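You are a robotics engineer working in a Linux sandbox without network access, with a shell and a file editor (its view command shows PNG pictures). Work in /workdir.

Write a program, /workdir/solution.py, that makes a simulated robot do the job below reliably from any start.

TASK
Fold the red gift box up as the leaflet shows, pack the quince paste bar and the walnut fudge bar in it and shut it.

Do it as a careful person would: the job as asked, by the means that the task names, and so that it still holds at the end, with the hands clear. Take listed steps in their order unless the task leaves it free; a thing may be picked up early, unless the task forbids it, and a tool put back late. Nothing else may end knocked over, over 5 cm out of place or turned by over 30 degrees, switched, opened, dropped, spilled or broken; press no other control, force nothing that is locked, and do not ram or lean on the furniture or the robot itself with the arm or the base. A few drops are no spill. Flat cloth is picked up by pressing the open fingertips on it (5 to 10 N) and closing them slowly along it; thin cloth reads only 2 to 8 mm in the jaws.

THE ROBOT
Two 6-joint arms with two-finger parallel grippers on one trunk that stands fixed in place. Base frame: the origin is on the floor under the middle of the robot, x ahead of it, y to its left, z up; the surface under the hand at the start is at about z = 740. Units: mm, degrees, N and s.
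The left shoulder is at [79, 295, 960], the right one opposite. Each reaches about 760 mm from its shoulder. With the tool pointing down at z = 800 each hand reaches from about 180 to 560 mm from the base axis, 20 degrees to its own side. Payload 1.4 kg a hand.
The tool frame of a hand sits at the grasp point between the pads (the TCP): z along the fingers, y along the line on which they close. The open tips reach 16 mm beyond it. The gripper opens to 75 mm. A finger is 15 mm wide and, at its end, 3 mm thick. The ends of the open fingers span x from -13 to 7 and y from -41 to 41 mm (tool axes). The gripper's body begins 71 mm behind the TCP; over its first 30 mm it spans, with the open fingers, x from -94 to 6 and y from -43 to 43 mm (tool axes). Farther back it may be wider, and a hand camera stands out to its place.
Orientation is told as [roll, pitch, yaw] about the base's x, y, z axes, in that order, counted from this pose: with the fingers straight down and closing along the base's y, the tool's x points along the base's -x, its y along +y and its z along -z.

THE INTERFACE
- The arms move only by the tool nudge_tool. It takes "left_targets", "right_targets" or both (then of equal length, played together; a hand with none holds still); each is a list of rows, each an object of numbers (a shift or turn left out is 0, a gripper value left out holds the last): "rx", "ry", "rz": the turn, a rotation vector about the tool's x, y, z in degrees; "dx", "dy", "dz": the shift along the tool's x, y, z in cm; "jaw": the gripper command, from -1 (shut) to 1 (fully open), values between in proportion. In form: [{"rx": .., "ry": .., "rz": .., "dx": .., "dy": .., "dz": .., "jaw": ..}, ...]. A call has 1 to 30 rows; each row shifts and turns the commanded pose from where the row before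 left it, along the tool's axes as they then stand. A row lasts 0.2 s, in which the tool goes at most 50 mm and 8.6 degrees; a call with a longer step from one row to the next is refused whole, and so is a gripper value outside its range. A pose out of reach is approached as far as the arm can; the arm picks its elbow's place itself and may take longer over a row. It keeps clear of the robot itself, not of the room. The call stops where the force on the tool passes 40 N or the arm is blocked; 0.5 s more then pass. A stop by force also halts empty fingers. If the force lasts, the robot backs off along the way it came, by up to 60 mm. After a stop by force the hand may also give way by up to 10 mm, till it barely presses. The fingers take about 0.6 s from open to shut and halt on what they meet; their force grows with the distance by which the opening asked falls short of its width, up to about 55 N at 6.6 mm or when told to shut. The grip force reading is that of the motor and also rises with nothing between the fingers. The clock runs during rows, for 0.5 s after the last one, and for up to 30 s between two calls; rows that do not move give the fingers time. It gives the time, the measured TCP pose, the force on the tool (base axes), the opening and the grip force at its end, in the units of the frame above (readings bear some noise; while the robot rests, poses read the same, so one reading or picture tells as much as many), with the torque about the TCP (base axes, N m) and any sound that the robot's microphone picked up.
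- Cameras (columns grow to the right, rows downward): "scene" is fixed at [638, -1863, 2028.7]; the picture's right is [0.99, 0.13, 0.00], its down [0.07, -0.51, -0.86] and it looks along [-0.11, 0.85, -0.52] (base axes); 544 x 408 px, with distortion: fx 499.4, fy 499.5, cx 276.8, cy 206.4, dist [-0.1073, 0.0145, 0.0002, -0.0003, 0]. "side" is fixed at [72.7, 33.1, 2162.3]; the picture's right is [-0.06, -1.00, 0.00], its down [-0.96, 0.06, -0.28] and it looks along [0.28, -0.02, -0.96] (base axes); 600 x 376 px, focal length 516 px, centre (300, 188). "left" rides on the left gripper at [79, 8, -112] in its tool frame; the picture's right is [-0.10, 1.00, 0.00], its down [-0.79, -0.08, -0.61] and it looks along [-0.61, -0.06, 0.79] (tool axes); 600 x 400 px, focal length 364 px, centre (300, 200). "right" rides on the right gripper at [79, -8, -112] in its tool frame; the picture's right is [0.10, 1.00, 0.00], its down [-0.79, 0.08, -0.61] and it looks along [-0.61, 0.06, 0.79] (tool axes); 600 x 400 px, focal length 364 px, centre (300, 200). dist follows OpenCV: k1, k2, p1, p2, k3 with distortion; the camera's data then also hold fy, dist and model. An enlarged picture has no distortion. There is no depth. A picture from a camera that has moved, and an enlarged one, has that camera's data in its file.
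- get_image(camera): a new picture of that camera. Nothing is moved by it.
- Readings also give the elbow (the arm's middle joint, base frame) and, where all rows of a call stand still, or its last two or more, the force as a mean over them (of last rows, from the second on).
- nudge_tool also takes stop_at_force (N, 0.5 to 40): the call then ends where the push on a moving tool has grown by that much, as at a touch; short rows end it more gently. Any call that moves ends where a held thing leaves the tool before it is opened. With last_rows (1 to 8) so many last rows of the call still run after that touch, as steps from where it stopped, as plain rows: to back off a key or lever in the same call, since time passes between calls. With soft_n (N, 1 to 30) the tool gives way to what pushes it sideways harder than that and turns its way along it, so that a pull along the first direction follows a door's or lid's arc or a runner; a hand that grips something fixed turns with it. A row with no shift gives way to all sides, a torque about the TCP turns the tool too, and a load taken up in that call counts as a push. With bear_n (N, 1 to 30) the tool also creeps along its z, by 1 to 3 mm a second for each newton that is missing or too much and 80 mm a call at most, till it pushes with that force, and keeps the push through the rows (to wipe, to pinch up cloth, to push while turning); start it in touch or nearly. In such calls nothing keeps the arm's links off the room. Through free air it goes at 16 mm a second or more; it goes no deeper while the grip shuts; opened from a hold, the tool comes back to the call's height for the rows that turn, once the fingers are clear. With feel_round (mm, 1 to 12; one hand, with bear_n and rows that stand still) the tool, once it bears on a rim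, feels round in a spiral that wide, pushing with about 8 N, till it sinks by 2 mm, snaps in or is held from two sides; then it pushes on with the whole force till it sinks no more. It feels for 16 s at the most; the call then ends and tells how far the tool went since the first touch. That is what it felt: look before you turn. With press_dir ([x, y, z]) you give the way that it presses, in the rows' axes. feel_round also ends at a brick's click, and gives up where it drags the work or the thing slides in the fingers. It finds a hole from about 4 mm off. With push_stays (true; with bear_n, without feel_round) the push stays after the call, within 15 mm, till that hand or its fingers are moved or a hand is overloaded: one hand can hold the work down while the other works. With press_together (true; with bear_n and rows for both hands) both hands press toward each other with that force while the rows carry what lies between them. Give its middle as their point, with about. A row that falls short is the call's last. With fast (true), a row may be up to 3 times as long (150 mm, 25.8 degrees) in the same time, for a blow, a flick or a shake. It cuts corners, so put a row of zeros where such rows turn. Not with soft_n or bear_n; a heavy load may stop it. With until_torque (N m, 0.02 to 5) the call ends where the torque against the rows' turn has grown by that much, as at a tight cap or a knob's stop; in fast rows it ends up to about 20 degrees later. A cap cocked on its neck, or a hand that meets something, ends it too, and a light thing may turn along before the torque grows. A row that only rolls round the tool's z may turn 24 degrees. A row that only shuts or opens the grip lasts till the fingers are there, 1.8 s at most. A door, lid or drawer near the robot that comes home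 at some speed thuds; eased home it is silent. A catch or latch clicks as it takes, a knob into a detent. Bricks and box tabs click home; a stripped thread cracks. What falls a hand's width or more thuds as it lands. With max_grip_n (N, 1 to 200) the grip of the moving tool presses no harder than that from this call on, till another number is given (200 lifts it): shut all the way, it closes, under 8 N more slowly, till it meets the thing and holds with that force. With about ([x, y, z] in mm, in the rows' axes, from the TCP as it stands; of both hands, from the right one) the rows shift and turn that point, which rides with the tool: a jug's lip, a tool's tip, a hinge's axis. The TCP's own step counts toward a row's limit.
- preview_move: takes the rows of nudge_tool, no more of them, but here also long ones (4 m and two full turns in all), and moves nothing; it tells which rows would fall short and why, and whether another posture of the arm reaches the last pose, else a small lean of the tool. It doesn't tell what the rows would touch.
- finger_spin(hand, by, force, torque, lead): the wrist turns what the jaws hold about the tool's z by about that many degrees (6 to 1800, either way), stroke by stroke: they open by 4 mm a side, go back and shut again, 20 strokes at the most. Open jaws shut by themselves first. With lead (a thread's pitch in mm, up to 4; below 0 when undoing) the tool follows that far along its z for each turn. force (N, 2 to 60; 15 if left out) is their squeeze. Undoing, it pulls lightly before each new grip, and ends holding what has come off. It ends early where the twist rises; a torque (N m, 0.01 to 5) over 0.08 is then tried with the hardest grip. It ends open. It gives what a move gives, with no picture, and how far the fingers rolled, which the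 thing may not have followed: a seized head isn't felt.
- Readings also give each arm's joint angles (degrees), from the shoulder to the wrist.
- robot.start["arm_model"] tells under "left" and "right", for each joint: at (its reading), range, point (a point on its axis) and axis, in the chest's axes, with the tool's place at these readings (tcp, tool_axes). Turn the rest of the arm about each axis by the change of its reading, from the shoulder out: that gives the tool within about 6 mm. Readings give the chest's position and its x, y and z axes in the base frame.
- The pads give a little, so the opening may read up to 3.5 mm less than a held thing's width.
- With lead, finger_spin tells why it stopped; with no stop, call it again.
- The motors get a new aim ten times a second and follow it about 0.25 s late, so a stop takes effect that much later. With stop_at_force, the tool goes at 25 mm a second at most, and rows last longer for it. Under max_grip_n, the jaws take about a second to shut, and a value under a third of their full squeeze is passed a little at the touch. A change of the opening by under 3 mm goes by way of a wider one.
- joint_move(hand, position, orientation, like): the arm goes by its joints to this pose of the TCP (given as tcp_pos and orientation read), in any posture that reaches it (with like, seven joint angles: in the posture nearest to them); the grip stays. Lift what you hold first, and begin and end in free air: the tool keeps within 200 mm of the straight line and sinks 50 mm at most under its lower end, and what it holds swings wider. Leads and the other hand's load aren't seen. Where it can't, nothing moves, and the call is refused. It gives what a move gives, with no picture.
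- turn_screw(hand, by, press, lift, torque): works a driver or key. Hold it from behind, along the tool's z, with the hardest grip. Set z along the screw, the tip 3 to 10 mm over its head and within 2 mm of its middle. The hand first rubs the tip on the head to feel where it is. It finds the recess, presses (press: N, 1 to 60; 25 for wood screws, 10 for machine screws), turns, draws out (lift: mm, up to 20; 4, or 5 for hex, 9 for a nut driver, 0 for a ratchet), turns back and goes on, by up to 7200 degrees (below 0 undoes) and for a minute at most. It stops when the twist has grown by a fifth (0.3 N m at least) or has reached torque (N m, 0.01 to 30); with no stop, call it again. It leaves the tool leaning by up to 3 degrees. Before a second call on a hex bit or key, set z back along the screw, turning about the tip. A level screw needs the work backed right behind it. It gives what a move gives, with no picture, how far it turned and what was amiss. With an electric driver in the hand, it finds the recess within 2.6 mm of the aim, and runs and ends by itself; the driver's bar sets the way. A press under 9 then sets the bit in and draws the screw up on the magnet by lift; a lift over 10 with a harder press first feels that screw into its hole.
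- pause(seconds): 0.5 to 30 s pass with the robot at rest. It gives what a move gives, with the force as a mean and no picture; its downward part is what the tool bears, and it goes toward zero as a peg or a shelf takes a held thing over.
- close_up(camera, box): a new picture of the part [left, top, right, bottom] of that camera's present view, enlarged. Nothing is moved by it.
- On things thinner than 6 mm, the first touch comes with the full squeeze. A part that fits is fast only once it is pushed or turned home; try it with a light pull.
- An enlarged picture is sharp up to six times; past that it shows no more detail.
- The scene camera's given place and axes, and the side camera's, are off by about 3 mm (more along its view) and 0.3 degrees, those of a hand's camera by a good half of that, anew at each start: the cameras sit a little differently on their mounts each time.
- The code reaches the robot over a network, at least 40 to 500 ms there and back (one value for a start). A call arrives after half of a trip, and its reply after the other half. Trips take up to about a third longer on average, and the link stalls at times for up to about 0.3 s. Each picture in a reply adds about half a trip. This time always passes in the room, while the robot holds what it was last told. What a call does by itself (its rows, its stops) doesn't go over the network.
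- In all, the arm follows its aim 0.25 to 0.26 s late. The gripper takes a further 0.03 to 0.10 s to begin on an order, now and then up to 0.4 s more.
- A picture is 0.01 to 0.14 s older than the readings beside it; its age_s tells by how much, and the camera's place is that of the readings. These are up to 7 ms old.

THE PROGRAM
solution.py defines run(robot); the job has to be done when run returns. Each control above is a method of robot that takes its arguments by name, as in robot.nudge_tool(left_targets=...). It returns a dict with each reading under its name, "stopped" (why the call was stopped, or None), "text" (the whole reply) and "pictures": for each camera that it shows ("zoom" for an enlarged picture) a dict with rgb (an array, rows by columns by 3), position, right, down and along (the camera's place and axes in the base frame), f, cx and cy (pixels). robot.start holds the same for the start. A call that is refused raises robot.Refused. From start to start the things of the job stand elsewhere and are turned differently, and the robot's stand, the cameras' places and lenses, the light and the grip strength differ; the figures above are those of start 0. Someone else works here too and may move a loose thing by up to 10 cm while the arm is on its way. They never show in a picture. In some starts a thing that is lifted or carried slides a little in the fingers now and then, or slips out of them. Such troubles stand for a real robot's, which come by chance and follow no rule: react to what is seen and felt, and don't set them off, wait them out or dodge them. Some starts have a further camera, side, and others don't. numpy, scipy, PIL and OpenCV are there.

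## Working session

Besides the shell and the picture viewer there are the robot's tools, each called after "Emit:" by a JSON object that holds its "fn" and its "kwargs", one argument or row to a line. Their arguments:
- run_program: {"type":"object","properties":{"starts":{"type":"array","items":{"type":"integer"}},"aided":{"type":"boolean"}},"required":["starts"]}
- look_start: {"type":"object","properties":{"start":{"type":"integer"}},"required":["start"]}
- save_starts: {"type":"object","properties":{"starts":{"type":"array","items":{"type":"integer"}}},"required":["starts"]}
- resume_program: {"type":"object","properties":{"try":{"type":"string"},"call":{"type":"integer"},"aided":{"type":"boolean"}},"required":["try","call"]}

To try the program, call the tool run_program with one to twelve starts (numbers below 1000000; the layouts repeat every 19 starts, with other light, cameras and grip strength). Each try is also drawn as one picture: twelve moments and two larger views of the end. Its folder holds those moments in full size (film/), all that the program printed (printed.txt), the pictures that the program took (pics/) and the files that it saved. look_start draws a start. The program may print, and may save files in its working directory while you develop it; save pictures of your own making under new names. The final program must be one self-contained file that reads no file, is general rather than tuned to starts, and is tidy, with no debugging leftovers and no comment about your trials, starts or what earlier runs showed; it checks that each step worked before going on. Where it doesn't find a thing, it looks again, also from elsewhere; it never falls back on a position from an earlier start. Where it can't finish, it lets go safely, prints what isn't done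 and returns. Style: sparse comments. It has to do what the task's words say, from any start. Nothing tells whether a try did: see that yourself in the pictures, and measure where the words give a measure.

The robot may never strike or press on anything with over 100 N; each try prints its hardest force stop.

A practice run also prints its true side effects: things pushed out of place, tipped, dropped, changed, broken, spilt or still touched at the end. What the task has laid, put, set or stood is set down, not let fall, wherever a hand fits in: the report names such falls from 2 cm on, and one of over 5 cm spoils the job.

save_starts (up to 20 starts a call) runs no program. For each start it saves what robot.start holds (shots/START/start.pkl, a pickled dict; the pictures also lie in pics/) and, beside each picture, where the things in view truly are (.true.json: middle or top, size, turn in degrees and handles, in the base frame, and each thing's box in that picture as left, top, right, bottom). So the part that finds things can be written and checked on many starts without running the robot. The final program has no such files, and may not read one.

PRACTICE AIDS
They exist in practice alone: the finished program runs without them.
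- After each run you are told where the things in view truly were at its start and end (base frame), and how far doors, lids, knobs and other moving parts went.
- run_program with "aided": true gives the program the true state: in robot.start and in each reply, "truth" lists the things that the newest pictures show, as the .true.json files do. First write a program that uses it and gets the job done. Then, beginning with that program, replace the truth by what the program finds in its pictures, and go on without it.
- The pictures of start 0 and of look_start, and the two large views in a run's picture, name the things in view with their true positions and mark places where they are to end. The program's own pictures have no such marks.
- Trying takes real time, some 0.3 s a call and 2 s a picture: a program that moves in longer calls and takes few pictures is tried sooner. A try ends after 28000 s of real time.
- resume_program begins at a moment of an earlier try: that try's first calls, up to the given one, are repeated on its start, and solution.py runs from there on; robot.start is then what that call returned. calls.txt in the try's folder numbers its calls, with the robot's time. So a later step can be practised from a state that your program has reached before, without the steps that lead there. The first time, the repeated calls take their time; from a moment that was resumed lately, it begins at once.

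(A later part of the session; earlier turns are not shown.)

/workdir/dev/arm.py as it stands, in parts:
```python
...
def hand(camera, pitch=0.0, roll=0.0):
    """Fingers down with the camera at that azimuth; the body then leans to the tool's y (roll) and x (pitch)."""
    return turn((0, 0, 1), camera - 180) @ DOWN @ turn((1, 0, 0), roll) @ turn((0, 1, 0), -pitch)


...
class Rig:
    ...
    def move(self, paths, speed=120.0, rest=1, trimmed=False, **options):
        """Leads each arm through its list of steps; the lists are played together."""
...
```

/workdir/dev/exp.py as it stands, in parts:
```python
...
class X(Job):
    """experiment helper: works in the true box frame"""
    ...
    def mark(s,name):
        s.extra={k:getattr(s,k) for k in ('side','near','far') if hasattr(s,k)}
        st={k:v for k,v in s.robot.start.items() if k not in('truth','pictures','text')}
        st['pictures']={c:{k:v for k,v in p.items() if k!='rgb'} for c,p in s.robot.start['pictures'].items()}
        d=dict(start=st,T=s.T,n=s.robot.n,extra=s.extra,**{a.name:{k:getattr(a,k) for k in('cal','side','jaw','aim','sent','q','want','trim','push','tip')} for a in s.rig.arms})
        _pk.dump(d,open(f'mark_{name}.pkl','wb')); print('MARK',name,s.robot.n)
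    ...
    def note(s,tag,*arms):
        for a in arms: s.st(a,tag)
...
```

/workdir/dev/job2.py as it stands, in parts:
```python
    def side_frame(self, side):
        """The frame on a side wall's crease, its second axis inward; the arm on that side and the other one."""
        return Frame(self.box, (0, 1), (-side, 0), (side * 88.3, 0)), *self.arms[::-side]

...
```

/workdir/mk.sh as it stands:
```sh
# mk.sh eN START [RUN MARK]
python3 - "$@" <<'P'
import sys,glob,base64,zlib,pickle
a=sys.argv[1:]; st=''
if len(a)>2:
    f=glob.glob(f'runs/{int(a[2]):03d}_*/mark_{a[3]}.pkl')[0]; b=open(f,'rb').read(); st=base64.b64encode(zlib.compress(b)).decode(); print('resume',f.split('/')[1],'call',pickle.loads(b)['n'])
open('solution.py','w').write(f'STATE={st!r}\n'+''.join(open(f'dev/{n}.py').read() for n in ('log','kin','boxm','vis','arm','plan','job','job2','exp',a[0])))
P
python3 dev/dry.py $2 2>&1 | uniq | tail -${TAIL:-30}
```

```bash
cd /workdir; cat dev/kin.py dev/boxm.py dev/vis.py dev/plan.py dev/log.py dev/dry.py dev/t25.py dev/geo.py dev/t24.py; cat pr.sh
```

```text
import numpy as np
import cv2
from scipy.ndimage import map_coordinates
from scipy.optimize import least_squares
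from scipy.spatial.transform import Rotation

DOWN = np.diag([-1.0, 1.0, -1.0])
REAL = [0, 1, 3, 4, 5, 6]


def vec(*a):
    return np.array(a, float)


def unit(v):
    v = np.asarray(v, float)
    return v / np.linalg.norm(v)


def expm(w):
    return cv2.Rodrigues(np.asarray(w, float))[0]


def logm(R):
    return Rotation.from_matrix(R).as_rotvec()


def turn(axis, deg):
    return expm(unit(axis) * np.radians(deg))


def from_rpy(rpy):
    return Rotation.from_euler('xyz', rpy, degrees=True).as_matrix() @ DOWN


def to_rpy(R):
    return Rotation.from_matrix(R @ DOWN).as_euler('xyz', degrees=True)


class Chain:
    """Kinematics of one arm in the base frame; joint angles in radians."""

    def __init__(self, model, chest):
        self.q0 = np.radians(np.array(model['at'])[REAL])
        self.lo, self.hi = np.radians(np.array(model['range'])[REAL]).T
        self.points = np.array(model['point'])[REAL] + chest
        self.axes = [unit(a) for a in np.array(model['axis'])[REAL]]
        self.tcp = np.array(model['tcp']) + chest
        self.tool = Rotation.from_matrix(np.array(model['tool_axes']).T).as_matrix()

    def fk(self, q):
        R, t = np.eye(3), np.zeros(3)
        axes, points = [], []
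        for a, c, d in zip(self.axes, self.points, q - self.q0):
            axes.append(R @ a)
            points.append(R @ c + t)
            E = expm(a * d)
            R, t = R @ E, t + R @ (c - E @ c)
        p = R @ self.tcp + t
        axes, points = np.array(axes), np.array(points)
        J = np.hstack([np.cross(axes, p - points), axes]).T
        return p, R @ self.tool, J, points

    def ik(self, p, R, q, clip=True):
        q = np.array(q, float)
        w = vec(1, 1, 1, 200, 200, 200)
        for _ in range(40):
            p1, R1, J, _ = self.fk(q)
            e = np.r_[p - p1, logm(R @ R1.T)] * w
            if np.linalg.norm(e) < 0.01:
                break
            J = J * w[:, None]
            dq = np.linalg.solve(J.T @ J + 25 * np.eye(6), J.T @ e)
            q += dq * min(1, 0.5 / np.abs(dq).max())
            if clip:
                q = np.clip(q, self.lo, self.hi)
        return q, np.linalg.norm(e)


# The blank, in its own frame: u to the right, v towards the lid, w up from the table.
TABLE = 740.0
CARD = 2.6


def mirrored(half):
    return half + [(-u, v) for u, v in half[::-1]]


def blank_panels():
    """name: (parent, point on the crease, direction of the crease, outline)"""
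    ear = [(84.9, 57.2), (131.6, 57.4), (135.3, 61.2), (135.3, 101.5), (110.3, 115.5), (84.9, 117.3)]
    wing = [(76.6, 122.5), (87.6, 124), (99.3, 129.5), (111, 138.8), (122.6, 151.8), (133.6, 167.1),
            (133.6, 198.1), (76.6, 217.9)]
    panels = {
        'base': (None, (0, 0), (1, 0), mirrored([(88.3, -54.1), (88.3, 54.1)])),
        'front': ('base', (0, -54.1), (-1, 0), mirrored(
            [(4, -109), (9.3, -112.8), (11, -119.2), (86, -119.2), (86, -54.1)])),
        'back': ('base', (0, 54.1), (1, 0), mirrored([(86, 54.1), (86, 120)])),
        'lid': ('back', (0, 118.8), (1, 0), mirrored([(77.8, 118.8), (77.8, 225.1)])),
        'tuck': ('lid', (0, 223.9), (1, 0), mirrored(
            [(72.8, 223.9), (72.8, 261), (71.1, 269.6), (66.2, 276.9), (58.9, 281.8), (50.3, 283.5)])),
    }
    for s, n in ((1, 'R'), (-1, 'L')):
        for name, parent, at, outline in (
                ('fear', 'front', 84.9, [(u, -v) for u, v in ear[::-1]]),
                ('bear', 'back', 84.9, ear),
                ('wing', 'lid', 76.6, wing),
                ('outer', 'base', 88.3, [(88.3, -54.3), (99, -55.5), (154.6, -55.5), (154.6, 55.5), (99, 55.5), (88.3, 54.3)]),
                ('top', 'outer' + n, 153.4, [(153.4, -51.5), (160, -51.5), (160, 51.5), (153.4, 51.5)]),
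                ('inner', 'top' + n, 160.0, [(160, -51.5), (223.7, -48.3), (223.7, 48.3), (160, 51.5)])):
            panels[name + n] = (parent, (s * at, 0), (0, -s), [(s * u, v) for u, v in outline[::s]])
    return panels


PANELS = blank_panels()


def panel_poses(folds):
    """Turn and shift of each panel from the flat blank, for fold angles in degrees."""
    poses = {}
    for name, (parent, at, axis, _) in PANELS.items():
        R, t = poses[parent] if parent else (np.eye(3), np.zeros(3))
        angle = folds.get(name, 0)
        if angle:
            c, E = vec(*at, CARD / 2), turn((*axis, 0), angle)
            R, t = R @ E, t + R @ (c - E @ c)
        poses[name] = R, t
    return poses


def edge_samples(outline, step=4.0):
    points, along = [], []
    for a, b in zip(outline, outline[1:] + outline[:1]):
        a, b = vec(*a, 0), vec(*b, 0)
        n = int(round(np.linalg.norm(b - a) / step))
        for i in range(n):
            points.append(a + (b - a) * (i + 0.5) / n)
            along.append(unit(b - a))
    return np.array(points), np.array(along)


EDGES = {name: edge_samples(p[3]) for name, p in PANELS.items()}
CORNERS = {name: np.array([(u, v, w) for u, v in p[3] for w in (0, CARD)]) for name, p in PANELS.items()}


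class Box:
    """Where the box lies and how far each crease is folded."""

    def __init__(self, x, y, yaw, **folds):
        self.state = dict(x=x, y=y, yaw=yaw, **folds)
        self.R, self.t = turn((0, 0, 1), yaw), vec(x, y, TABLE)

    def __getitem__(self, name):
        return self.state.get(name, 0.0)

    def but(self, **changes):
        return Box(**{**self.state, **changes})

    def at(self, u, v, w=0.0):
        return self.R @ vec(u, v, w) + self.t

    def local(self, p):
        return (p - self.t) @ self.R

    def panels(self):
        return {name: (self.R @ R, self.R @ t + self.t) for name, (R, t) in panel_poses(self.state).items()}


class View:
    """A picture without distortion and its camera's pose."""

    def __init__(self, picture):
        self.f, self.c = picture['f'], vec(picture['cx'], picture['cy'])
        self.rgb = picture['rgb']
        if 'dist' in picture:
            K = np.array([[self.f, 0, self.c[0] - 0.5], [0, picture['fy'], self.c[1] - 0.5], [0, 0, 1]])
            self.rgb = cv2.undistort(self.rgb, K, np.array(picture['dist'], float))
        self.p = vec(*picture['position'])
        self.R = Rotation.from_matrix(np.c_[picture['right'], picture['down'], picture['along']]).as_matrix()
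        smooth = cv2.GaussianBlur(self.rgb.astype(np.float32), (0, 0), 0.7)
        self.light = smooth.mean(2)
        self.red = (smooth[..., 0] - smooth[..., 1:].max(2)) / (smooth[..., 0] + 15)
        card = self.red > 0.5
        self.bright = np.median(self.light[card]) * 1.1 if card.sum() > 50 else 50.0

    def project(self, X, shift=None):
        p, R = self.p, self.R
        if shift is not None:
            p, R = p + shift[:3], expm(np.radians(shift[3:])) @ R
        d = (X - p) @ R
        return self.f * d[..., :2] / np.maximum(d[..., 2:], 5.0) + self.c

    def sample(self, image, x, outside=np.nan):
        return map_coordinates(image, [x[..., 1] - 0.5, x[..., 0] - 0.5], order=1, cval=outside)

    def evidence(self):
        """1 on red card, -1 on what is light and not red, 0 on what may be a hand."""
        return np.float32(self.red > 0.42) - np.float32((self.red < 0.3) & (self.light > self.bright))

    def silhouette(self, box, shift=None):
        mask = np.zeros(self.red.shape, np.uint8)
        for name, (R, t) in box.panels().items():
            x = self.project(CORNERS[name] @ R.T + t, shift)
            cv2.fillConvexPoly(mask, cv2.convexHull(np.int32(np.clip(x - 0.5, -2e4, 2e4) * 8)), 1, shift=3)
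        return mask

    def matches(self, box, shift, reach):
        """For points on the model's outline, the nearest step from red to light along the normal."""
        mask, found = self.silhouette(box, shift), {}
        steps = np.arange(-reach - 4, reach + 4.01, 0.5)
        for name, (R, t) in box.panels().items():
            P, T = EDGES[name]
            N = np.cross(T, (0, 0, 1))
            x, ahead, out, top = (self.project((P + d) @ R.T + t, shift) for d in (0, T, N, vec(0, 0, CARD)))
            n = (ahead - x)[:, ::-1] * (-1, 1)
            n *= (np.sign(((out - x) * n).sum(1)) / (np.linalg.norm(n, axis=1) + 1e-9))[:, None]
            upper = (((top - x) * n).sum(1) > 0)[:, None]
            x, P = np.where(upper, top, x), P + upper * vec(0, 0, CARD)
            free = (self.sample(mask, x + 2.5 * n, 1) == 0) & (self.sample(mask, x + 5 * n, 1) == 0)
            P, x, n = P[free], x[free], n[free]
            line = x[:, None] + steps[:, None] * n[:, None]
            red, light = self.sample(self.red, line), self.sample(self.light, line)
            step = ((red[:, 7:-8] > 0.4) & (red[:, 8:-7] <= 0.4) & (red[:, 15:] < 0.28)
                    & (light[:, 15:] > self.bright))
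            i = np.flatnonzero(step.any(1))
            if len(i):
                k = np.where(step[i], np.abs(steps[7:-8]), 1e9).argmin(1) + 7
                offset = steps[k] + 0.5 * (red[i, k] - 0.4) / (red[i, k] - red[i, k + 1])
                found[name] = P[i], n[i], x[i] + offset[:, None] * n[i]
        return found


def fit_box(views, box, free, slack, reaches):
    """Fits the box's `free` values (name: spread) and each camera's pose (spread `slack`) to the outline.

    Returns the box, the cameras' shifts and the number of close edge points on each panel."""
    names = list(free)
    spread = np.r_[list(free.values()), np.repeat(np.array(slack * len(views), float), 3)]
    x = np.zeros(len(spread))

    def unpack(x):
        x = x * spread
        return box.but(**{n: box[n] + d for n, d in zip(names, x)}), x[len(names):].reshape(-1, 6)

    def errors(x):
        model, shifts = unpack(x)
        poses = model.panels()
        return [(name, ((view.project(P @ poses[name][0].T + poses[name][1], shift) - to) * n).sum(1))
                for view, shift, found in zip(views, shifts, seen) for name, (P, n, to) in found.items()]

    for reach in reaches:
        model, shifts = unpack(x)
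        seen = [view.matches(model, shift, reach) for view, shift in zip(views, shifts)]
        if not any(seen):
            return box, unpack(x * 0)[1], {}
        scale = max(reach / 5, 0.7)
        for _ in range(3):
            e = np.concatenate([e for _, e in errors(x)])
            J = np.array([np.concatenate([e for _, e in errors(x + d)]) - e for d in np.eye(len(x)) * 1e-4]).T * 1e4
            w = 0.3 / (scale ** 2 + e ** 2)
            x = x - np.linalg.solve(J.T @ (J * w[:, None]) + np.eye(len(x)), J.T @ (w * e) + x)
    close = {}
    for name, e in errors(x):
        close[name] = close.get(name, 0) + int((np.abs(e) < 1.5).sum())
    return *unpack(x), close


GRID = 4.0


def table_grid(w=0.0):
    x, y = np.meshgrid(np.arange(0, 1100, GRID), np.arange(-800, 800, GRID))
    return np.dstack([x, y, np.full_like(x, TABLE + w)])


def search_blank(views):
    """The flat blank's rough place, by template, and the share of it that shows red."""
    grid = table_grid(CARD)
    seen = [view.sample(view.evidence(), view.project(grid), 0) for view in views]
    score = np.float32(np.max(seen, 0) + 0.3 * np.minimum(np.min(seen, 0), 0) * (np.max(seen, 0) <= 0))
    best = 0.0, None
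    for yaw in range(-180, 180, 5):
        shape = np.zeros((161, 161), np.float32)
        for panel in PANELS.values():
            outline = np.array(panel[3]) @ turn((0, 0, 1), yaw)[:2, :2].T
            cv2.fillPoly(shape, [np.int32(np.round(outline / GRID + 80))], 1)
        kernel = 2 * shape - cv2.dilate(shape, np.ones((9, 9)))
        _, top, _, (i, j) = cv2.minMaxLoc(cv2.filter2D(score, -1, kernel, borderType=cv2.BORDER_CONSTANT))
        top /= np.abs(kernel).sum()
        if top > best[0]:
            best = top, Box(*grid[j, i, :2], yaw)
    return best[1], best[0]


# Nooks of the blank's outline in pairs; a fingertip in each cages the blank.
NOOKS = [((145, -65), (-145, 65)), ((145, -65), (-113, 127)), ((145, -65), (-87, 226)),
         ((113, 127), (-113, 127)), ((0, -119), (87, 226))]
RIM = np.vstack([EDGES[name][0][::3] for name in PANELS])


def wrapped(angle):
    return (angle + 180) % 360 - 180


def apart(a, b):
    return (np.linalg.norm(a[:, None, :3] - b[None, :, :3], axis=2) - a[:, None, 3] - b[None, :, 3]).min()


def slid(box, goal, s):
    return box.but(x=box['x'] + (goal['x'] - box['x']) * s, y=box['y'] + (goal['y'] - box['y']) * s,
                   yaw=box['yaw'] + wrapped(goal['yaw'] - box['yaw']) * s)


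def remaining(box, goal):
    return np.linalg.norm(box.t - goal.t) + 3 * abs(wrapped(box['yaw'] - goal['yaw']))


def plan_slide(arms, box, goal, near, far):
    """The nooks for the two arms, and the place nearest to the goal that they can bring the blank to."""
    pairs = [[(s * u, v) for u, v in pair[::k]] for pair in NOOKS for s in (1, -1) for k in (1, -1)]
    turn_by = wrapped(goal['yaw'] - box['yaw'])
    ends = [Box(goal['x'] + dx, goal['y'] + dy, box['yaw'] + turn_by * s)
            for s in (1, 0.85, 0.7, 0.55, 0.4, 0.2, 0) for dx in (0, -30, 30) for dy in (0, -40, 40, -80, 80)]
    for end in sorted(ends, key=lambda end: remaining(end, goal)):
        way = [slid(box, end, s) for s in np.linspace(0, 1, 7)]
        if max((RIM @ b.R[0]).max() + b['x'] for b in way) > far:
            continue
        options = []
        for pair in pairs:
            spots = np.array([[b.at(*nook) for nook in pair] for b in way])
            reach = max(arm.distance(p) for row in spots for arm, p in zip(arms, row))
            if spots[..., 0].min() > max(near, 265) and reach < 565 and (spots[:, 0, 1] - spots[:, 1, 1]).min() > 60:
                options.append((max(reach, 470) - 0.2 * np.linalg.norm(spots[0, 0] - spots[0, 1]), pair, spots))
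        for _, pair, spots in sorted(options, key=lambda option: option[0]):
            if all(apart(*(arm.balls(arm.solve(step.p, step.R)[0]) for arm, p in zip(arms, row)
                           for step in [Step(p, arm.easy(p))])) > 20 for row in spots[::2]):
                return pair, end
    return None, None
import pickle as _pk, time as _time
class Logged:
    """dev only: records every call and reply"""
    def __init__(s, robot):
        s._r=robot; s.start=robot.start; s.Refused=robot.Refused; s.log=[('start',{},robot.start)]; s.t0=_time.time(); s.n=0
    def __getattr__(s,name):
        f=getattr(s._r,name)
        def g(**k):
            s.n+=1
            r=f(**k); s.log.append((name,k,r)); return r
        return g
    def save(s):
        _pk.dump(s.log,open('log.pkl','wb')); print('real time',round(_time.time()-s.t0,1),'calls',s.n)
"""dry run of solution.py against a kinematic stand-in: prints reach warnings and clearances"""
import pickle,sys,numpy as np,builtins,os
ns={}; exec(open('solution.py').read(),ns); exec(open('dev/geo.py').read(),ns)
st=pickle.load(open(f'shots/{sys.argv[1]}/start.pkl','rb'))
import json,glob
st['truth']=[t for f in glob.glob(f'shots/{sys.argv[1]}/pics/*.true.json') for t in json.load(open(f))['things']]
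class Fake:
    class Refused(Exception): pass
    def __init__(s):
        s.start=st; s.r={k:v for k,v in st.items() if k not in('pictures','truth')}; s.t=0
        s.ch={h:ns['Chain'](st['arm_model'][h],np.array(st['chest position'])) for h in ('left','right')}
        s.pose={h:(np.array(st[h+'_tcp_pos']),ns['from_rpy'](st[h+'_orientation'])) for h in s.ch}; s.q={h:s.ch[h].q0 for h in s.ch}
        s.arms={h:ns['Arm'](h,st) for h in s.ch}
        if ns['STATE']:
            import base64,zlib
            d=pickle.loads(zlib.decompress(base64.b64decode(ns['STATE'])))
            for h in s.ch: s.q[h]=d[h]['aim']; s.put(h,*d[h]['sent']); s.arms[h].cal=d[h]['cal']
    def put(s,h,p,R):
        s.pose[h]=p,R; s.q[h]=s.ch[h].ik(p,R,s.q[h])[0]; q=np.degrees(s.q[h])
        s.r.update({h+'_tcp_pos':list(p),h+'_orientation':list(ns['to_rpy'](R)),h+'_joint angles':list(np.insert(q,2,0))})
    def joint_move(s,hand,position,orientation,**k):
        s.put(hand,np.array(position),ns['from_rpy'](orientation)); return dict(s.r)
    def nudge_tool(s,left_targets=None,right_targets=None,**k):
        m=1e9; worst={}
        for i in range(len(left_targets or right_targets)):
            for h,rows in (('left',left_targets),('right',right_targets)):
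                if rows:
                    r=rows[i];p,R=s.pose[h]; s.put(h,p+R@np.array([r.get(k,0) for k in('dx','dy','dz')])*10,R@ns['expm'](np.radians([r.get(k,0) for k in('rx','ry','rz')])))
            for h,rows in (('left',left_targets),('right',right_targets)):
                if rows and 'JOB' in ns:
                    p,R=s.arms[h].true(s.q[h]); P,Lb=ns['cloud'](ns['Step'](p,R,tip=(0,0,0)),rows[i]['jaw'])
                    B=s.arms[h].balls(s.q[h])[-7:]; P=np.vstack([P[::2]]+[b[:3]+b[3]*ns['SPH'][::2] for b in B]); Lb=np.r_[Lb[::2],['arm']*(7*60)]
                    keep=(Lb!='tip')&(P[:,2]<1000); P,Lb=P[keep],Lb[keep]
                    if len(P) and not np.any(ns['JOB'].arms[h=='right'].push):
                      for name,(Rp,t) in ns['JOB'].box.panels().items():
                        near=abs((P-t)@Rp[:,2])<8
                        if near.any():
                            d=ns['panel_dist'](P[near],name,Rp,t)[0]; j=d.argmin()
                            if d[j]<4: worst.setdefault((h[0],name,str(Lb[near][j])),i)
            a,b=[s.arms[h].balls(s.q[h]) for h in s.ch]; a[15:,3]+=12; b[15:,3]+=12; a[:15,3]-=4; b[:15,3]-=4
            m=min(m,(np.linalg.norm(a[:,None,:3]-b[None,:,:3],axis=2)-a[:,None,3]-b[None,:,3]).min()); s.t+=.2
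        s.t+=.7
        if worst and os.environ.get('HIT'): builtins.print('call',ns['JOB'].robot.n,'touch',' '.join('/'.join(k)+'@%d'%i for k,i in worst.items()))
        if m<14: builtins.print('ARMS CLOSE',round(m),np.round(s.pose['left'][0]),np.round(s.pose['right'][0]))
        return dict(s.r)
    def get_image(s,camera,**k): s.t+=.3; return dict(stopped=None,pictures={camera:st['pictures'][camera]})
    def close_up(s,camera,**k): s.t+=.3; return dict(stopped=None,pictures={'zoom':st['pictures'][camera]})
    def pause(s,seconds): s.t+=seconds; return dict(s.r)
ns['print']=lambda *a: builtins.print(*a) if (len(sys.argv)>2 or str(a[0]).startswith(('REACH','=='))) else None
ns['Arm'].pose=lambda s:s.true(s.aim)
ns["DRY"]=True; f=Fake(); os.chdir('/tmp'); ns['run'](f); print('sim time',f.t)
from lib import *
log=pickle.load(open(glob.glob('/workdir/runs/%03d_*/log.pkl'%int(sys.argv[1]))[0],'rb'))
for n,(name,k,r) in enumerate(log):
    T={t['name'][13:]:t['now'] for t in r.get('truth',[]) if 'now' in t}
    if 'left inner wall' in T and 'left outer wall' in T and T['left inner wall']>50:
        o,t,i=(T['left '+k] for k in('outer wall','wall top','inner wall'))
        R,tt=panel_poses(dict(outerL=o,topL=t,innerL=i))['innerL']
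        print(n,o,t,i,'tab',(R@vec(-226.7,28,1.3)+tt).round(2),'w',r.get('left_width'),r.get('left_grip_force'))
print(log[-4][2]['text']); print(log[-4][2].keys())
print([t for t in log[-4][2]['truth'] if 'inner' in t['name']])
"""dev only: hand point cloud, clearances, drawings"""
from scipy.spatial import cKDTree
def hand_cloud(jaw):
    h=(jaw+1)*18.75; P=[]; L=[]
    for z in np.r_[np.arange(16.5,-20,-2.5),np.arange(-20,-72,-5)]:
        x0=np.interp(z,[-71,-52,-42,-25,15],[-94,-90,-60,-40,-7]); t=np.interp(z,[-50,-38,-10,16.5],[30,25,10,3])
        for s in (1,-1):
            for x in np.linspace(x0,7,2+int((7-x0)/4)):
                for y in (h,h+t): P.append((x,s*y,z)); L.append('tip' if z>0 else 'fing')
            for y in np.linspace(h,h+t,2+int(t/4)):
                for x in (x0,7): P.append((x,s*y,z)); L.append('tip' if z>0 else 'fing')
    for x in np.linspace(-94,6,16):
        for y in np.linspace(-43,43,14):
            for z in np.linspace(-101,-71,5):
                if x in(-94,6) or abs(y)==43 or z in(-101,-71): P.append((x,y,z)); L.append('body')
    for z in np.arange(-101,-200,-7):
        for a in np.arange(0,6.28,.25): P.append((-44.5+31*np.cos(a),31*np.sin(a),z)); L.append('wrist')
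    for c,r,l in (((79,0,-112),24,'cam'),((40,0,-118),9,'cam'),((20,0,-121),9,'cam'),((55,0,-116),9,'cam')):
        for p in SPH: P.append(np.array(c)+r*p); L.append(l)
    return np.array(P),np.array(L)
_i=np.arange(120)+.5; _z=1-2*_i/120; SPH=np.c_[np.sqrt(1-_z**2)*np.cos(_i*2.39996),np.sqrt(1-_z**2)*np.sin(_i*2.39996),_z]
_HC={}
def cloud(step,jaw=None,arm=None):
    jaw=round(step.jaw if jaw is None else jaw,1)
    if jaw not in _HC: _HC[jaw]=hand_cloud(jaw)
    P,L=_HC[jaw]; P=P@step.R.T+step.p
    if arm is not None:
        q,m=arm.solve(step.p,step.R)
        if m>1 or arm.room(q)<3: print('   REACH',round(m),np.degrees(q).round())
        B=arm.balls(q)[-7:]; P=np.vstack([P]+[b[:3]+b[3]*SPH for b in B]); L=np.r_[L,['arm']*(7*120)]
    return P,L
def panel_dist(P,name,R,t):
    l=(P-t)@R; o=np.array(PANELS[name][3],float); a=o; d=np.roll(o,-1,0)-o
    s=np.clip(((l[:,None,:2]-a)*d).sum(2)/(d*d).sum(1),0,1); e=np.linalg.norm(l[:,None,:2]-a-s[...,None]*d,axis=2).min(1)
    y=l[:,1:2]; cr=((a[:,1]>y)!=(a[:,1]+d[:,1]>y))&(l[:,0:1]<a[:,0]+(y-a[:,1])*d[:,0]/np.where(d[:,1]==0,1e-9,d[:,1]))
    ins=cr.sum(1)%2==1; w=l[:,2]-CARD/2
    return np.hypot(np.where(ins,0,e),np.maximum(abs(w)-CARD/2,0)),ins,w
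def clear(box,*items,lim=12,tag=''):
    """items: (step, jaw, arm)"""
    out=[]; C=[cloud(*i) for i in items]
    for k,(P,L) in enumerate(C):
        for name,(R,t) in box.panels().items():
            d,ins,w=panel_dist(P,name,R,t); i=d.argmin()
            if d[i]<lim:
                m=ins&(abs(w)<25); deep=min(w[m].max(),-w[m].min()) if d[i]<1.5 and m.any() else 0
                out.append(f'{k}:{name}/{L[i]} {d[i]:.0f}'+(f'(deep {deep:.0f})' if deep>0 else ''))
        m=L!='tip'; i=P[m,2].argmin()
        if P[m,2][i]-TABLE<lim-4: out.append(f'{k}:table/{L[m][i]} {P[m,2][i]-TABLE:.0f}')
    if len(C)==2:
        d,j=cKDTree(C[0][0]).query(C[1][0]); i=d.argmin()
        if d[i]<40: out.append(f'HANDS {C[0][1][j[i]]}/{C[1][1][i]} {d[i]:.0f}')
    print(tag,'|',', '.join(out))
def draw(box,*items,views=((0,0),(90,0),(0,90)),size=420,span=420,c=(0,0,90),tag=''):
    C=[cloud(*i)[0] for i in items]; ims=[]
    for az,el in views:
        E=box.R@turn((0,0,1),az)@turn((1,0,0),-el); im=np.full((size,size,3),255,'u1')
        pr=lambda P:np.int32(((P-box.at(*c))@E)[:,[0,2]]*(1,-1)*size/span+size/2)
        for P,col in zip(C,((0,0,200),(0,140,0))):
            for x,y in pr(P):
                if 0<=x<size and 0<=y<size: im[y,x]=col
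        for n,(R,t) in box.panels().items():
            cv2.polylines(im,[pr(np.array([(u,v,CARD/2) for u,v in PANELS[n][3]])@R.T+t)],True,(220,0,0),1)
        cv2.putText(im,str(tag),(4,16),0,.5,(0,0,0),1); ims.append(im)
    return np.hstack(ims)
def show(rows): cv2.imwrite('/workdir/pics/g.png',np.vstack(rows)[...,::-1])
from lib import *
st,_=shot(17); L=Arm('left',st)
side=-1
box=Box(425,0,-90,front=88,back=84,fearL=-25,bearL=-17,fearR=-25,bearR=-17)
W=Frame(box,(0,1),(-side,0),(side*88.3,0))
rows=[]
for name,s,cfgs in (('fearL',-1,((10,48),(0,48),(0,58))),('bearL',1,((30,48),(42,48),(42,58),(48,40)))):
  for pitch,roll in cfgs:
    for a in (-50,-25,0,50,100,130,152):
        b=box.but(**{name:max(a,box[name])})
        if s>0: b=b.but(fearL=89)
        p_=pitch if s<0 else np.clip(a*0.4,0,pitch)
        if s<0 and a<60: p_=20
        R=W((0,0,0),hand(180,p_,-roll)).R
        E,t=box.but(**{name:a}).panels()[name]
        p=E@vec(side*123,s*72,-5)+t; p[2]=TABLE+18+max(a,0)/20
        stp=Step(p,R,jaw=-1)
        clear(b,(stp,-1,L),lim=8,tag=f'{name} {p_:.0f} {roll} a={a}')
        if a==152 and (pitch,roll) in ((0,48),(42,48)): rows.append(draw(b,(stp,-1,L),span=300,c=(-80,0,60)))
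show(rows)
# pr.sh N: the first N lines of the last run's prints, shortened
cat $(ls -d runs/* | tail -1)/printed.txt | sed -E 's/ rot \([^)]*\)//; s/ [a-zA-Z]+=-?[012]\.[0-9]//g' | cut -c1-200 | head -${1:-50}
```

```bash
cd /workdir; ls runs | tail -5; cat runs/055*/printed.txt | cut -c1-230; ls runs/055*/ runs/055*/pics
```

```text
051_start17
052_start17
053_start17
054_start17
055_start17
roll 0 l 99 tip (-86 -10 114) err (-7 5 -1) rot (1 1 1) F (-1 0 -3) w0.1 g38 | innerL=2.5 topL=3 fearL=98 outerL=88 bearL=89 front=87 wingL=1.4 back=82 fearR=-42 bearR=-16 box 423,-2,741 -91 0
roll 0 l 100 tip (-79 -10 115) err (-7 5 -2) rot (0 1 1) F (1 3 -2) w74.8 g0 | innerL=5 topL=5 fearL=98 outerL=90 bearL=90 front=87 wingL=1.4 back=82 fearR=-42 bearR=-16 box 423,-2,741 -91 0
roll 20 l 101 tip (-67 -10 109) err (-4 5 2) rot (1 0 1) F (-3 -1 -2) w74.7 g0 | innerL=11 topL=14 fearL=98 outerL=91 bearL=92 front=87 wingL=1.4 back=82 fearR=-42 bearR=-16 box 423,-2,741 -91 0
roll 45 l 102 tip (-51 -11 96) err (-3 6 5) rot (1 0 0) F (-3 -3 1) w74.8 g0 | innerL=14 topL=37 fearL=98 outerL=91 bearL=92 front=87 wingL=1.4 back=82 fearR=-42 bearR=-16 box 423,-2,741 -91 0
roll 70 l 103 tip (-42 -10 79) err (-1 5 6) rot (1 0 0) F (-2 -3 1) w74.8 g0 | innerL=13 topL=63 fearL=98 outerL=91 bearL=92 front=87 wingL=1.4 back=82 fearR=-42 bearR=-16 box 423,-2,741 -91 0
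roll 95 l 104 tip (-44 -10 57) err (5 5 9) rot (1 -1 0) F (-3 -3 2) w74.8 g0 | innerL=25 topL=80 fearL=98 outerL=90 bearL=90 front=87 wingL=1.4 back=82 fearR=-42 bearR=-16 box 423,-2,741 -91 0
roll 120 l 105 tip (-55 -8 36) err (11 3 11) rot (1 -2 0) F (-2 -2 2) w66.1 g0 | innerL=55 topL=85 fearL=96 outerL=90 bearL=90 front=87 wingL=1.4 back=83 fearR=-42 bearR=-16 box 423,-2,741 -91 0
roll 140 l 106 tip (-66 -7 25) err (14 1 9) rot (0 -3 0) F (1 0 4) w47.5 g0 | innerL=70 topL=89 fearL=89 outerL=89 bearL=90 front=87 wingL=1.4 back=83 fearR=-42 bearR=-16 box 424,-2,741 -91 0
roll 160 l 107 tip (-70 -6 23) err (5 0 2) rot (-1 -2 0) F (3 -1 5) w28.1 g1 | innerL=76 topL=88 fearL=89 outerL=89 bearL=89 front=87 wingL=1.4 back=83 fearR=-42 bearR=-16 box 424,-2,741 -91 0
w14 l 108 tip (-80 -5 24) err (-4 -1 -2) rot (-1 0 0) F (1 0 9) w15.8 g14 | innerL=97 topL=74 fearL=93 outerL=90 bearL=91 front=87 wingL=1.4 back=83 fearR=-42 bearR=-16 box 424,-1,741 -91 0
pinched l 109 tip (-84 -6 24) err (0 -1 -2) rot (0 0 0) F (0 0 6) w8.7 g25 | innerL=111 topL=69 fearL=90 outerL=90 bearL=90 front=86 wingL=1.4 back=83 fearR=-42 bearR=-16 box 425,-1,741 -91 0
MARK pinched 109
grip 20 l 110 tip (-83 -7 23) err (-1 0 -1) rot (0 0 0) F (-1 -4 17) w8.7 g25 | innerL=111 topL=69 fearL=90 outerL=90 bearL=90 front=86 wingL=1.4 back=83 fearR=-42 bearR=-16 box 425,-1,741 -91 0
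grip 10 l 111 tip (-83 -7 23) err (-1 0 -1) rot (-1 0 0) F (0 -3 17) w8.7 g26 | innerL=111 topL=69 fearL=90 outerL=90 bearL=90 front=86 wingL=1.4 back=83 fearR=-42 bearR=-16 box 425,-1,741 -91 0
grip 6 l 112 tip (-83 -6 23) err (-1 -1 -1) rot (-1 0 0) F (0 -2 17) w8.7 g26 | innerL=111 topL=69 fearL=90 outerL=90 bearL=90 front=86 wingL=1.4 back=83 fearR=-42 bearR=-16 box 425,-1,741 -91 0
grip 3 l 113 tip (-83 -6 23) err (-1 -1 -1) rot (-1 0 0) F (-1 -4 18) w8.7 g26 | innerL=111 topL=69 fearL=90 outerL=90 bearL=90 front=86 wingL=1.4 back=83 fearR=-42 bearR=-16 box 425,-1,741 -91 0
MARK eased 113
open l 114 tip (-82 -5 24) err (-2 -2 -2) rot (-1 1 1) F (0 -1 2) w25.8 g0 | innerL=98 topL=68 fearL=89 outerL=89 bearL=89 front=86 wingL=1.4 back=83 fearR=-42 bearR=-16 box 425,-1,741 -91 0
rolled l 115 tip (-87 -54 151) err (3 2 -1) rot (0 0 0) F (-1 0 -1) w47.7 g0 | innerL=66 topL=48 fearL=89 bearL=82 front=86 wingL=1.4 back=83 fearR=-42 lid=-6 bearR=-16 box 425,-1,741 -91 0
MARK rollL 115
   look innerL=66 topL=48 fearL=89 bearL=82 front=86 wingL=1.4 back=83 fearR=-42 lid=-6 bearR=-16 box 425,-1,741 -91 0
real time 69.3 calls 116
runs/055_start17/:
calls.txt
film
film.png
log.pkl
mark_eased.pkl
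mark_pinched.pkl
mark_rollL.pkl
pics
printed.txt
solution.py

runs/055_start17/pics:
155_zoom.json
155_zoom.png
```

View /workdir/pics/leaf.png

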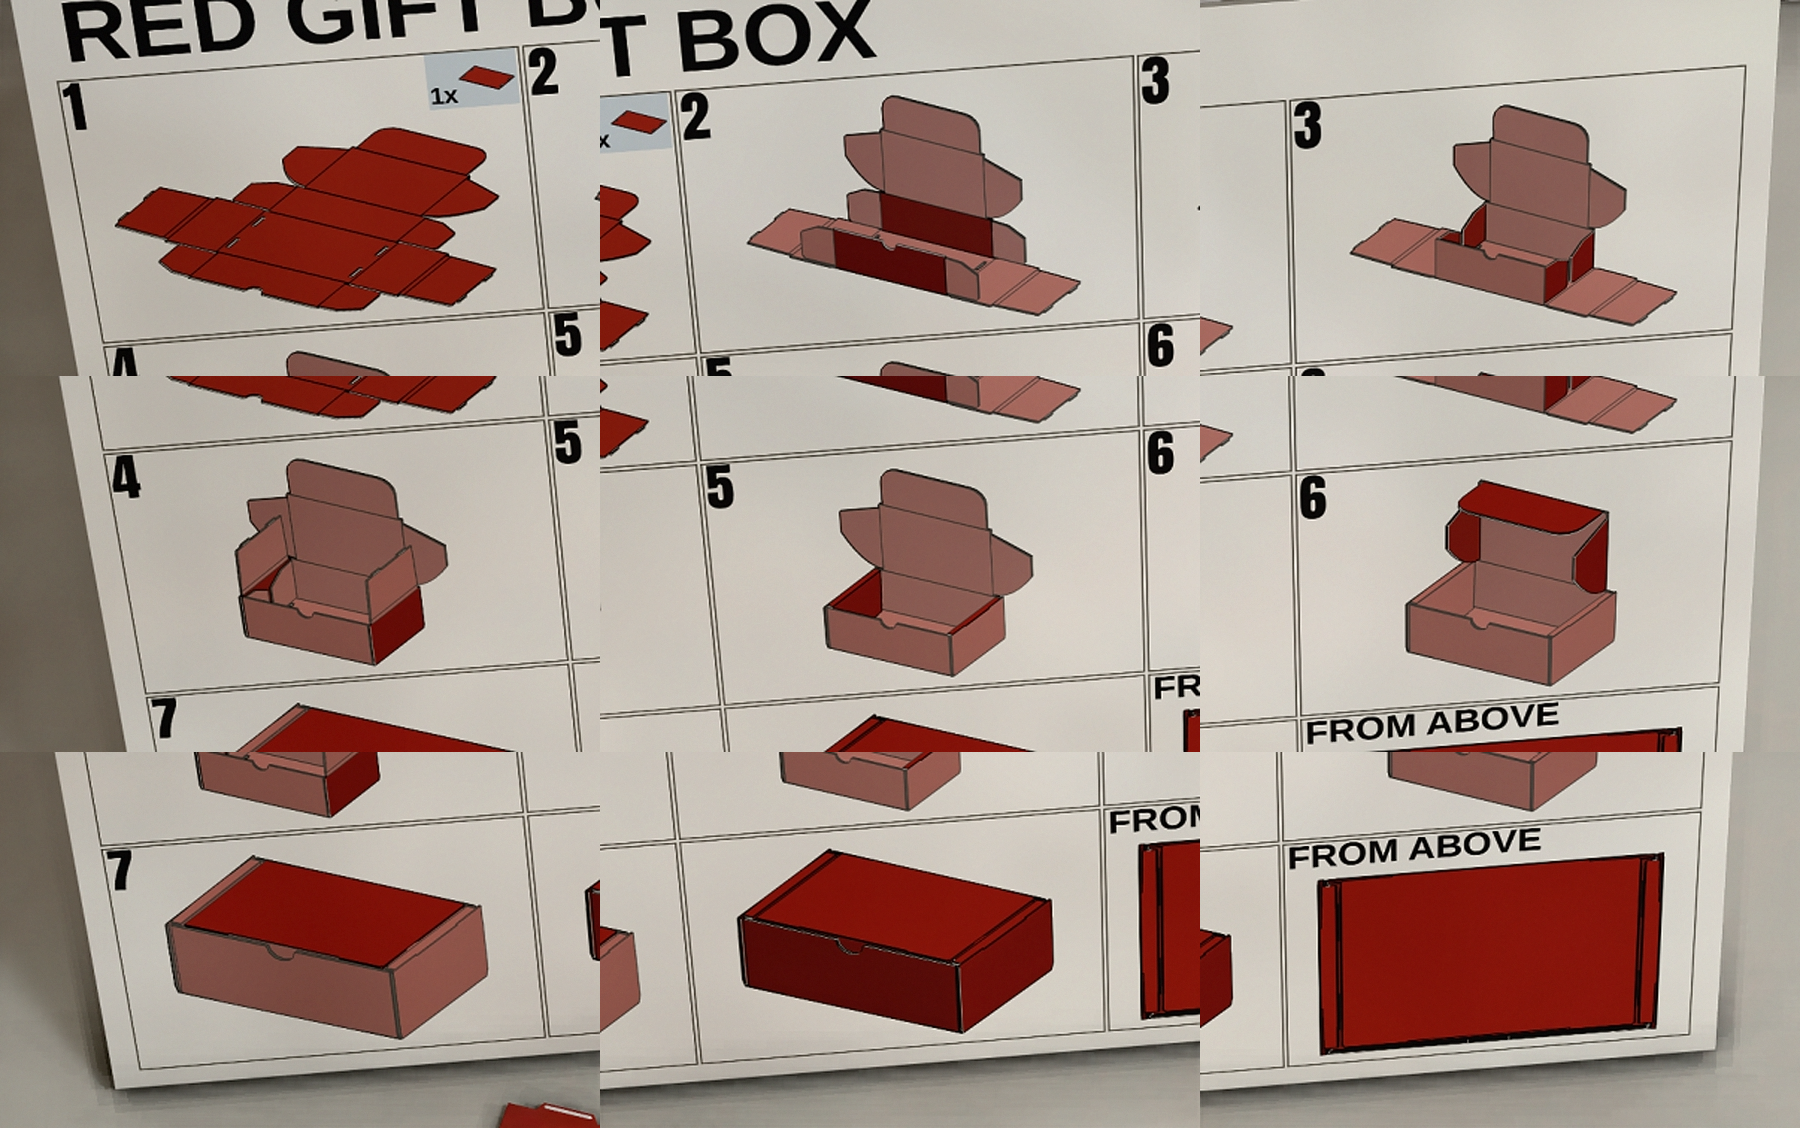

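```bash
cd /workdir; cat > dev/e23.py <<'E'
def go(robot):
    x=X(robot); W,arm,_=x.side_frame(-1)
    def pinch(width, down=0, height=22, roll=0):
        return W((-5, 3.3, height), hand(180, 30, roll), (0, 0, -down), width / 37.5 - 1, (7, 0, 16.5))
    def do(tag,*steps,rest=3,**k):
        x.rig.move({arm:list(steps)},40,rest=rest,**k); x.note(tag,arm)
    do('w14',pinch(14),max_grip_n=200)
    do('w14 up',pinch(14,0,30))
    do('g5',pinch(0,0,30),rest=8,max_grip_n=5)
    do('d8',pinch(0,8,28))
    do('d16',pinch(0,16,26))
    do('d24',pinch(0,24,24))
    do('d0',pinch(0,0,24))
    do('open',pinch(26,0,24),max_grip_n=200)
    x.mark('tried')
E
sh mk.sh e23 17 55 pinched
```

```text
resume 055_start17 call 109
sim time 14.399999999999988
```

Emit:
{"fn": "resume_program", "kwargs": {
  "try": "055_start17",
  "call": 109,
  "aided": true
}}

```text
start 17: the program ran to its end; ended at 305 s after 8 calls; force stops 0; side effects: gift box is still touched; picture: runs/056_start17/film.png
truly, at the start (base frame, mm): red gift box middle [458.0, -45.0, 741.0], turned -49.0 degrees; quince paste bar middle [435.0, 341.0, 749.0], turned -130.0 degrees; red gift box inside top [461.0, -43.0, 743.0], turned -49.0 degrees; walnut fudge bar middle [392.0, -300.0, 749.0], turned -36.0 degrees; red gift box left inner wall middle [333.0, 101.0, 741.0], turned to 0.0 degrees (shut 90.0, open 0.0); red gift box left wall top middle [356.0, 74.0, 741.0], turned to 0.0 degrees (shut 90.0, open 0.0); red gift box left front ear middle [322.0, -18.0, 741.0], turned to -0.0 degrees (shut 90.0, open 0.0); red gift box left outer wall middle [379.0, 47.0, 741.0], turned to -0.0 degrees (shut 90.0, open 0.0); red gift box left back ear middle [452.0, 93.0, 741.0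], turned to 0.0 degrees (shut 90.0, open 0.0); red gift box front wall middle [392.0, -101.0, 741.0], turned to 0.0 degrees (shut 90.0, open 0.0); red gift box left lid wing middle [522.0, 143.0, 741.0], turned to 0.0 degrees (shut 90.0, open 0.0); red gift box back wall middle [524.0, 11.0, 741.0], turned to -0.0 degrees (shut 90.0, open 0.0); red gift box right front ear middle [464.0, -183.0, 741.0], turned to -0.0 degrees (shut 90.0, open 0.0); red gift box lid middle [588.0, 66.0, 741.0], turned to -0.0 degrees (shut 90.0, open 0.0); red gift box right outer wall middle [536.0, -137.0, 741.0], turned to -0.0 degrees (shut 90.0, open 0.0)
truly, at the end (base frame, mm): red gift box middle [425.0, -1.0, 741.0], turned -91.0 degrees; quince paste bar middle [435.0, 341.0, 749.0], turned -130.0 degrees; red gift box inside top [429.0, -1.0, 743.0], turned -91.0 degrees; walnut fudge bar middle [392.0, -300.0, 749.0], turned -36.0 degrees; red gift box left inner wall middle [427.0, 80.0, 776.0], turned to 100.1 degrees (shut 90.0, open 0.0); red gift box left outer wall middle [427.0, 87.0, 774.0], turned to 89.6 degrees (shut 90.0, open 0.0); red gift box left front ear middle [395.0, 85.0, 774.0], turned to 89.5 degrees (shut 90.0, open 0.0); red gift box left wall top middle [427.0, 84.0, 807.0], turned to 79.2 degrees (shut 90.0, open 0.0); red gift box left back ear middle [461.0, 83.0, 775.0], turned to 89.4 degrees (shut 90.0, open 0.0); red gift box front wall middle [369.0, 0.0, 774.0], turned to 86.3 degrees (shut 90.0, open 0.0); red gift box back wall middle [483.0, -3.0, 774.0], turned to 83.3 degrees (shut 90.0, open 0.0); red gift box right outer wall middle [422.0, -122.0, 742.0], turned to 0.2 degrees (shut 90.0, open 0.0); red gift box right front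 ear middle [350.0, -102.0, 771.0], turned to -42.1 degrees (shut 90.0, open 0.0); red gift box right back ear middle [486.0, -111.0, 772.0], turned to -16.2 degrees (shut 90.0, open 0.0); red gift box left lid wing middle [500.0, 98.0, 857.0], turned to 1.4 degrees (shut 90.0, open 0.0); red gift box right wall top middle [421.0, -158.0, 742.0], turned to 0.1 degrees (shut 90.0, open 0.0)
truly, parts that move: red gift box left inner wall turns from 90 (shut) to 0 (open) degrees: 0 at the start, 0 to 111 on the way, 100.1 at the end; red gift box left wall top turns from 90 (shut) to 0 (open) degrees: 0 at the start, 0 to 87.8 on the way, 79.2 at the end; red gift box left front ear turns from 90 (shut) to 0 (open) degrees: -0 at the start, -0 to 98.3 on the way, 89.5 at the end; red gift box left outer wall turns from 90 (shut) to 0 (open) degrees: -0 at the start, -0 to 90.7 on the way, 89.6 at the end; red gift box left back ear turns from 90 (shut) to 0 (open) degrees: 0 at the start, 0 to 92.5 on the way, 89.4 at the end; red gift box front wall turns from 90 (shut) to 0 (open) degrees: 0 at the start, 0 to 92.5 on the way, 86.3 at the end; red gift box left lid wing turns from 90 (shut) to 0 (open) degrees: 0 at the start, 0 to 1.4 on the way, 1.4 at the end; red gift box back wall turns from 90 (shut) to 0 (open) degrees: -0 at the start, -0 to 83.6 on the way, 83.3 at the end
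w14 l 110 tip (-82 -3 24) err (-3 -1 -2) rot (0 1 1) F (-2 -3 3) w14.1 g1 | innerL=102 topL=72 fearL=90 outerL=90 bearL=89 front=86 wingL=1.4 back=83 fearR=-42 bearR=-16 box 424,-1,741 -91 0
w14 up l 111 tip (-82 -4 27) err (-3 0 3) rot (0 0 1) F (1 0 -4) w14.0 g0 | innerL=102 topL=72 fearL=89 outerL=90 bearL=89 front=86 wingL=1.4 back=83 fearR=-42 bearR=-16 box 424,-1,741 -91 0
g5 l 112 tip (-83 -6 28) err (-2 1 2) rot (1 0 0) F (2 1 1) w8.8 g17 | innerL=110 topL=70 fearL=90 outerL=90 bearL=90 front=86 wingL=1.4 back=83 fearR=-42 bearR=-16 box 425,-1,741 -91 0
d8 l 113 tip (-83 -7 26) err (-2 2 2) rot (1 0 0) F (0 -1 7) w8.8 g18 | innerL=110 topL=70 fearL=90 outerL=90 bearL=90 front=86 wingL=1.4 back=83 fearR=-42 bearR=-16 box 425,-1,741 -91 0
d16 l 114 tip (-83 -8 23) err (-2 3 3) rot (1 0 1) F (0 -4 21) w9.1 g19 | innerL=100 topL=80 fearL=90 outerL=90 bearL=90 front=86 wingL=1.4 back=83 fearR=-42 bearR=-16 box 425,-1,741 -91 0 heard: click, click
d24 l 115 tip (-85 -10 16) err (0 5 8) rot (1 0 1) F (-2 -6 28) w9.3 g19 | innerL=100 topL=80 fearL=90 outerL=90 bearL=90 front=86 wingL=1.4 back=83 fearR=-42 bearR=-16 box 425,-1,741 -91 0
d0 l 116 tip (-84 -6 23) err (-1 1 1) rot (0 1 1) F (-2 -4 4) w9.2 g19 | innerL=100 topL=80 fearL=90 outerL=90 bearL=90 front=86 wingL=1.4 back=83 fearR=-42 bearR=-16 box 425,-1,741 -91 0
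open l 117 tip (-84 -6 23) err (-1 1 1) rot (0 1 1) F (-1 -1 2) w26.0 g0 | innerL=100 topL=79 fearL=90 outerL=90 bearL=89 front=86 wingL=1.4 back=83 fearR=-42 bearR=-16 box 425,-1,741 -91 0
MARK tried 117
real time 39.4 calls 117
```

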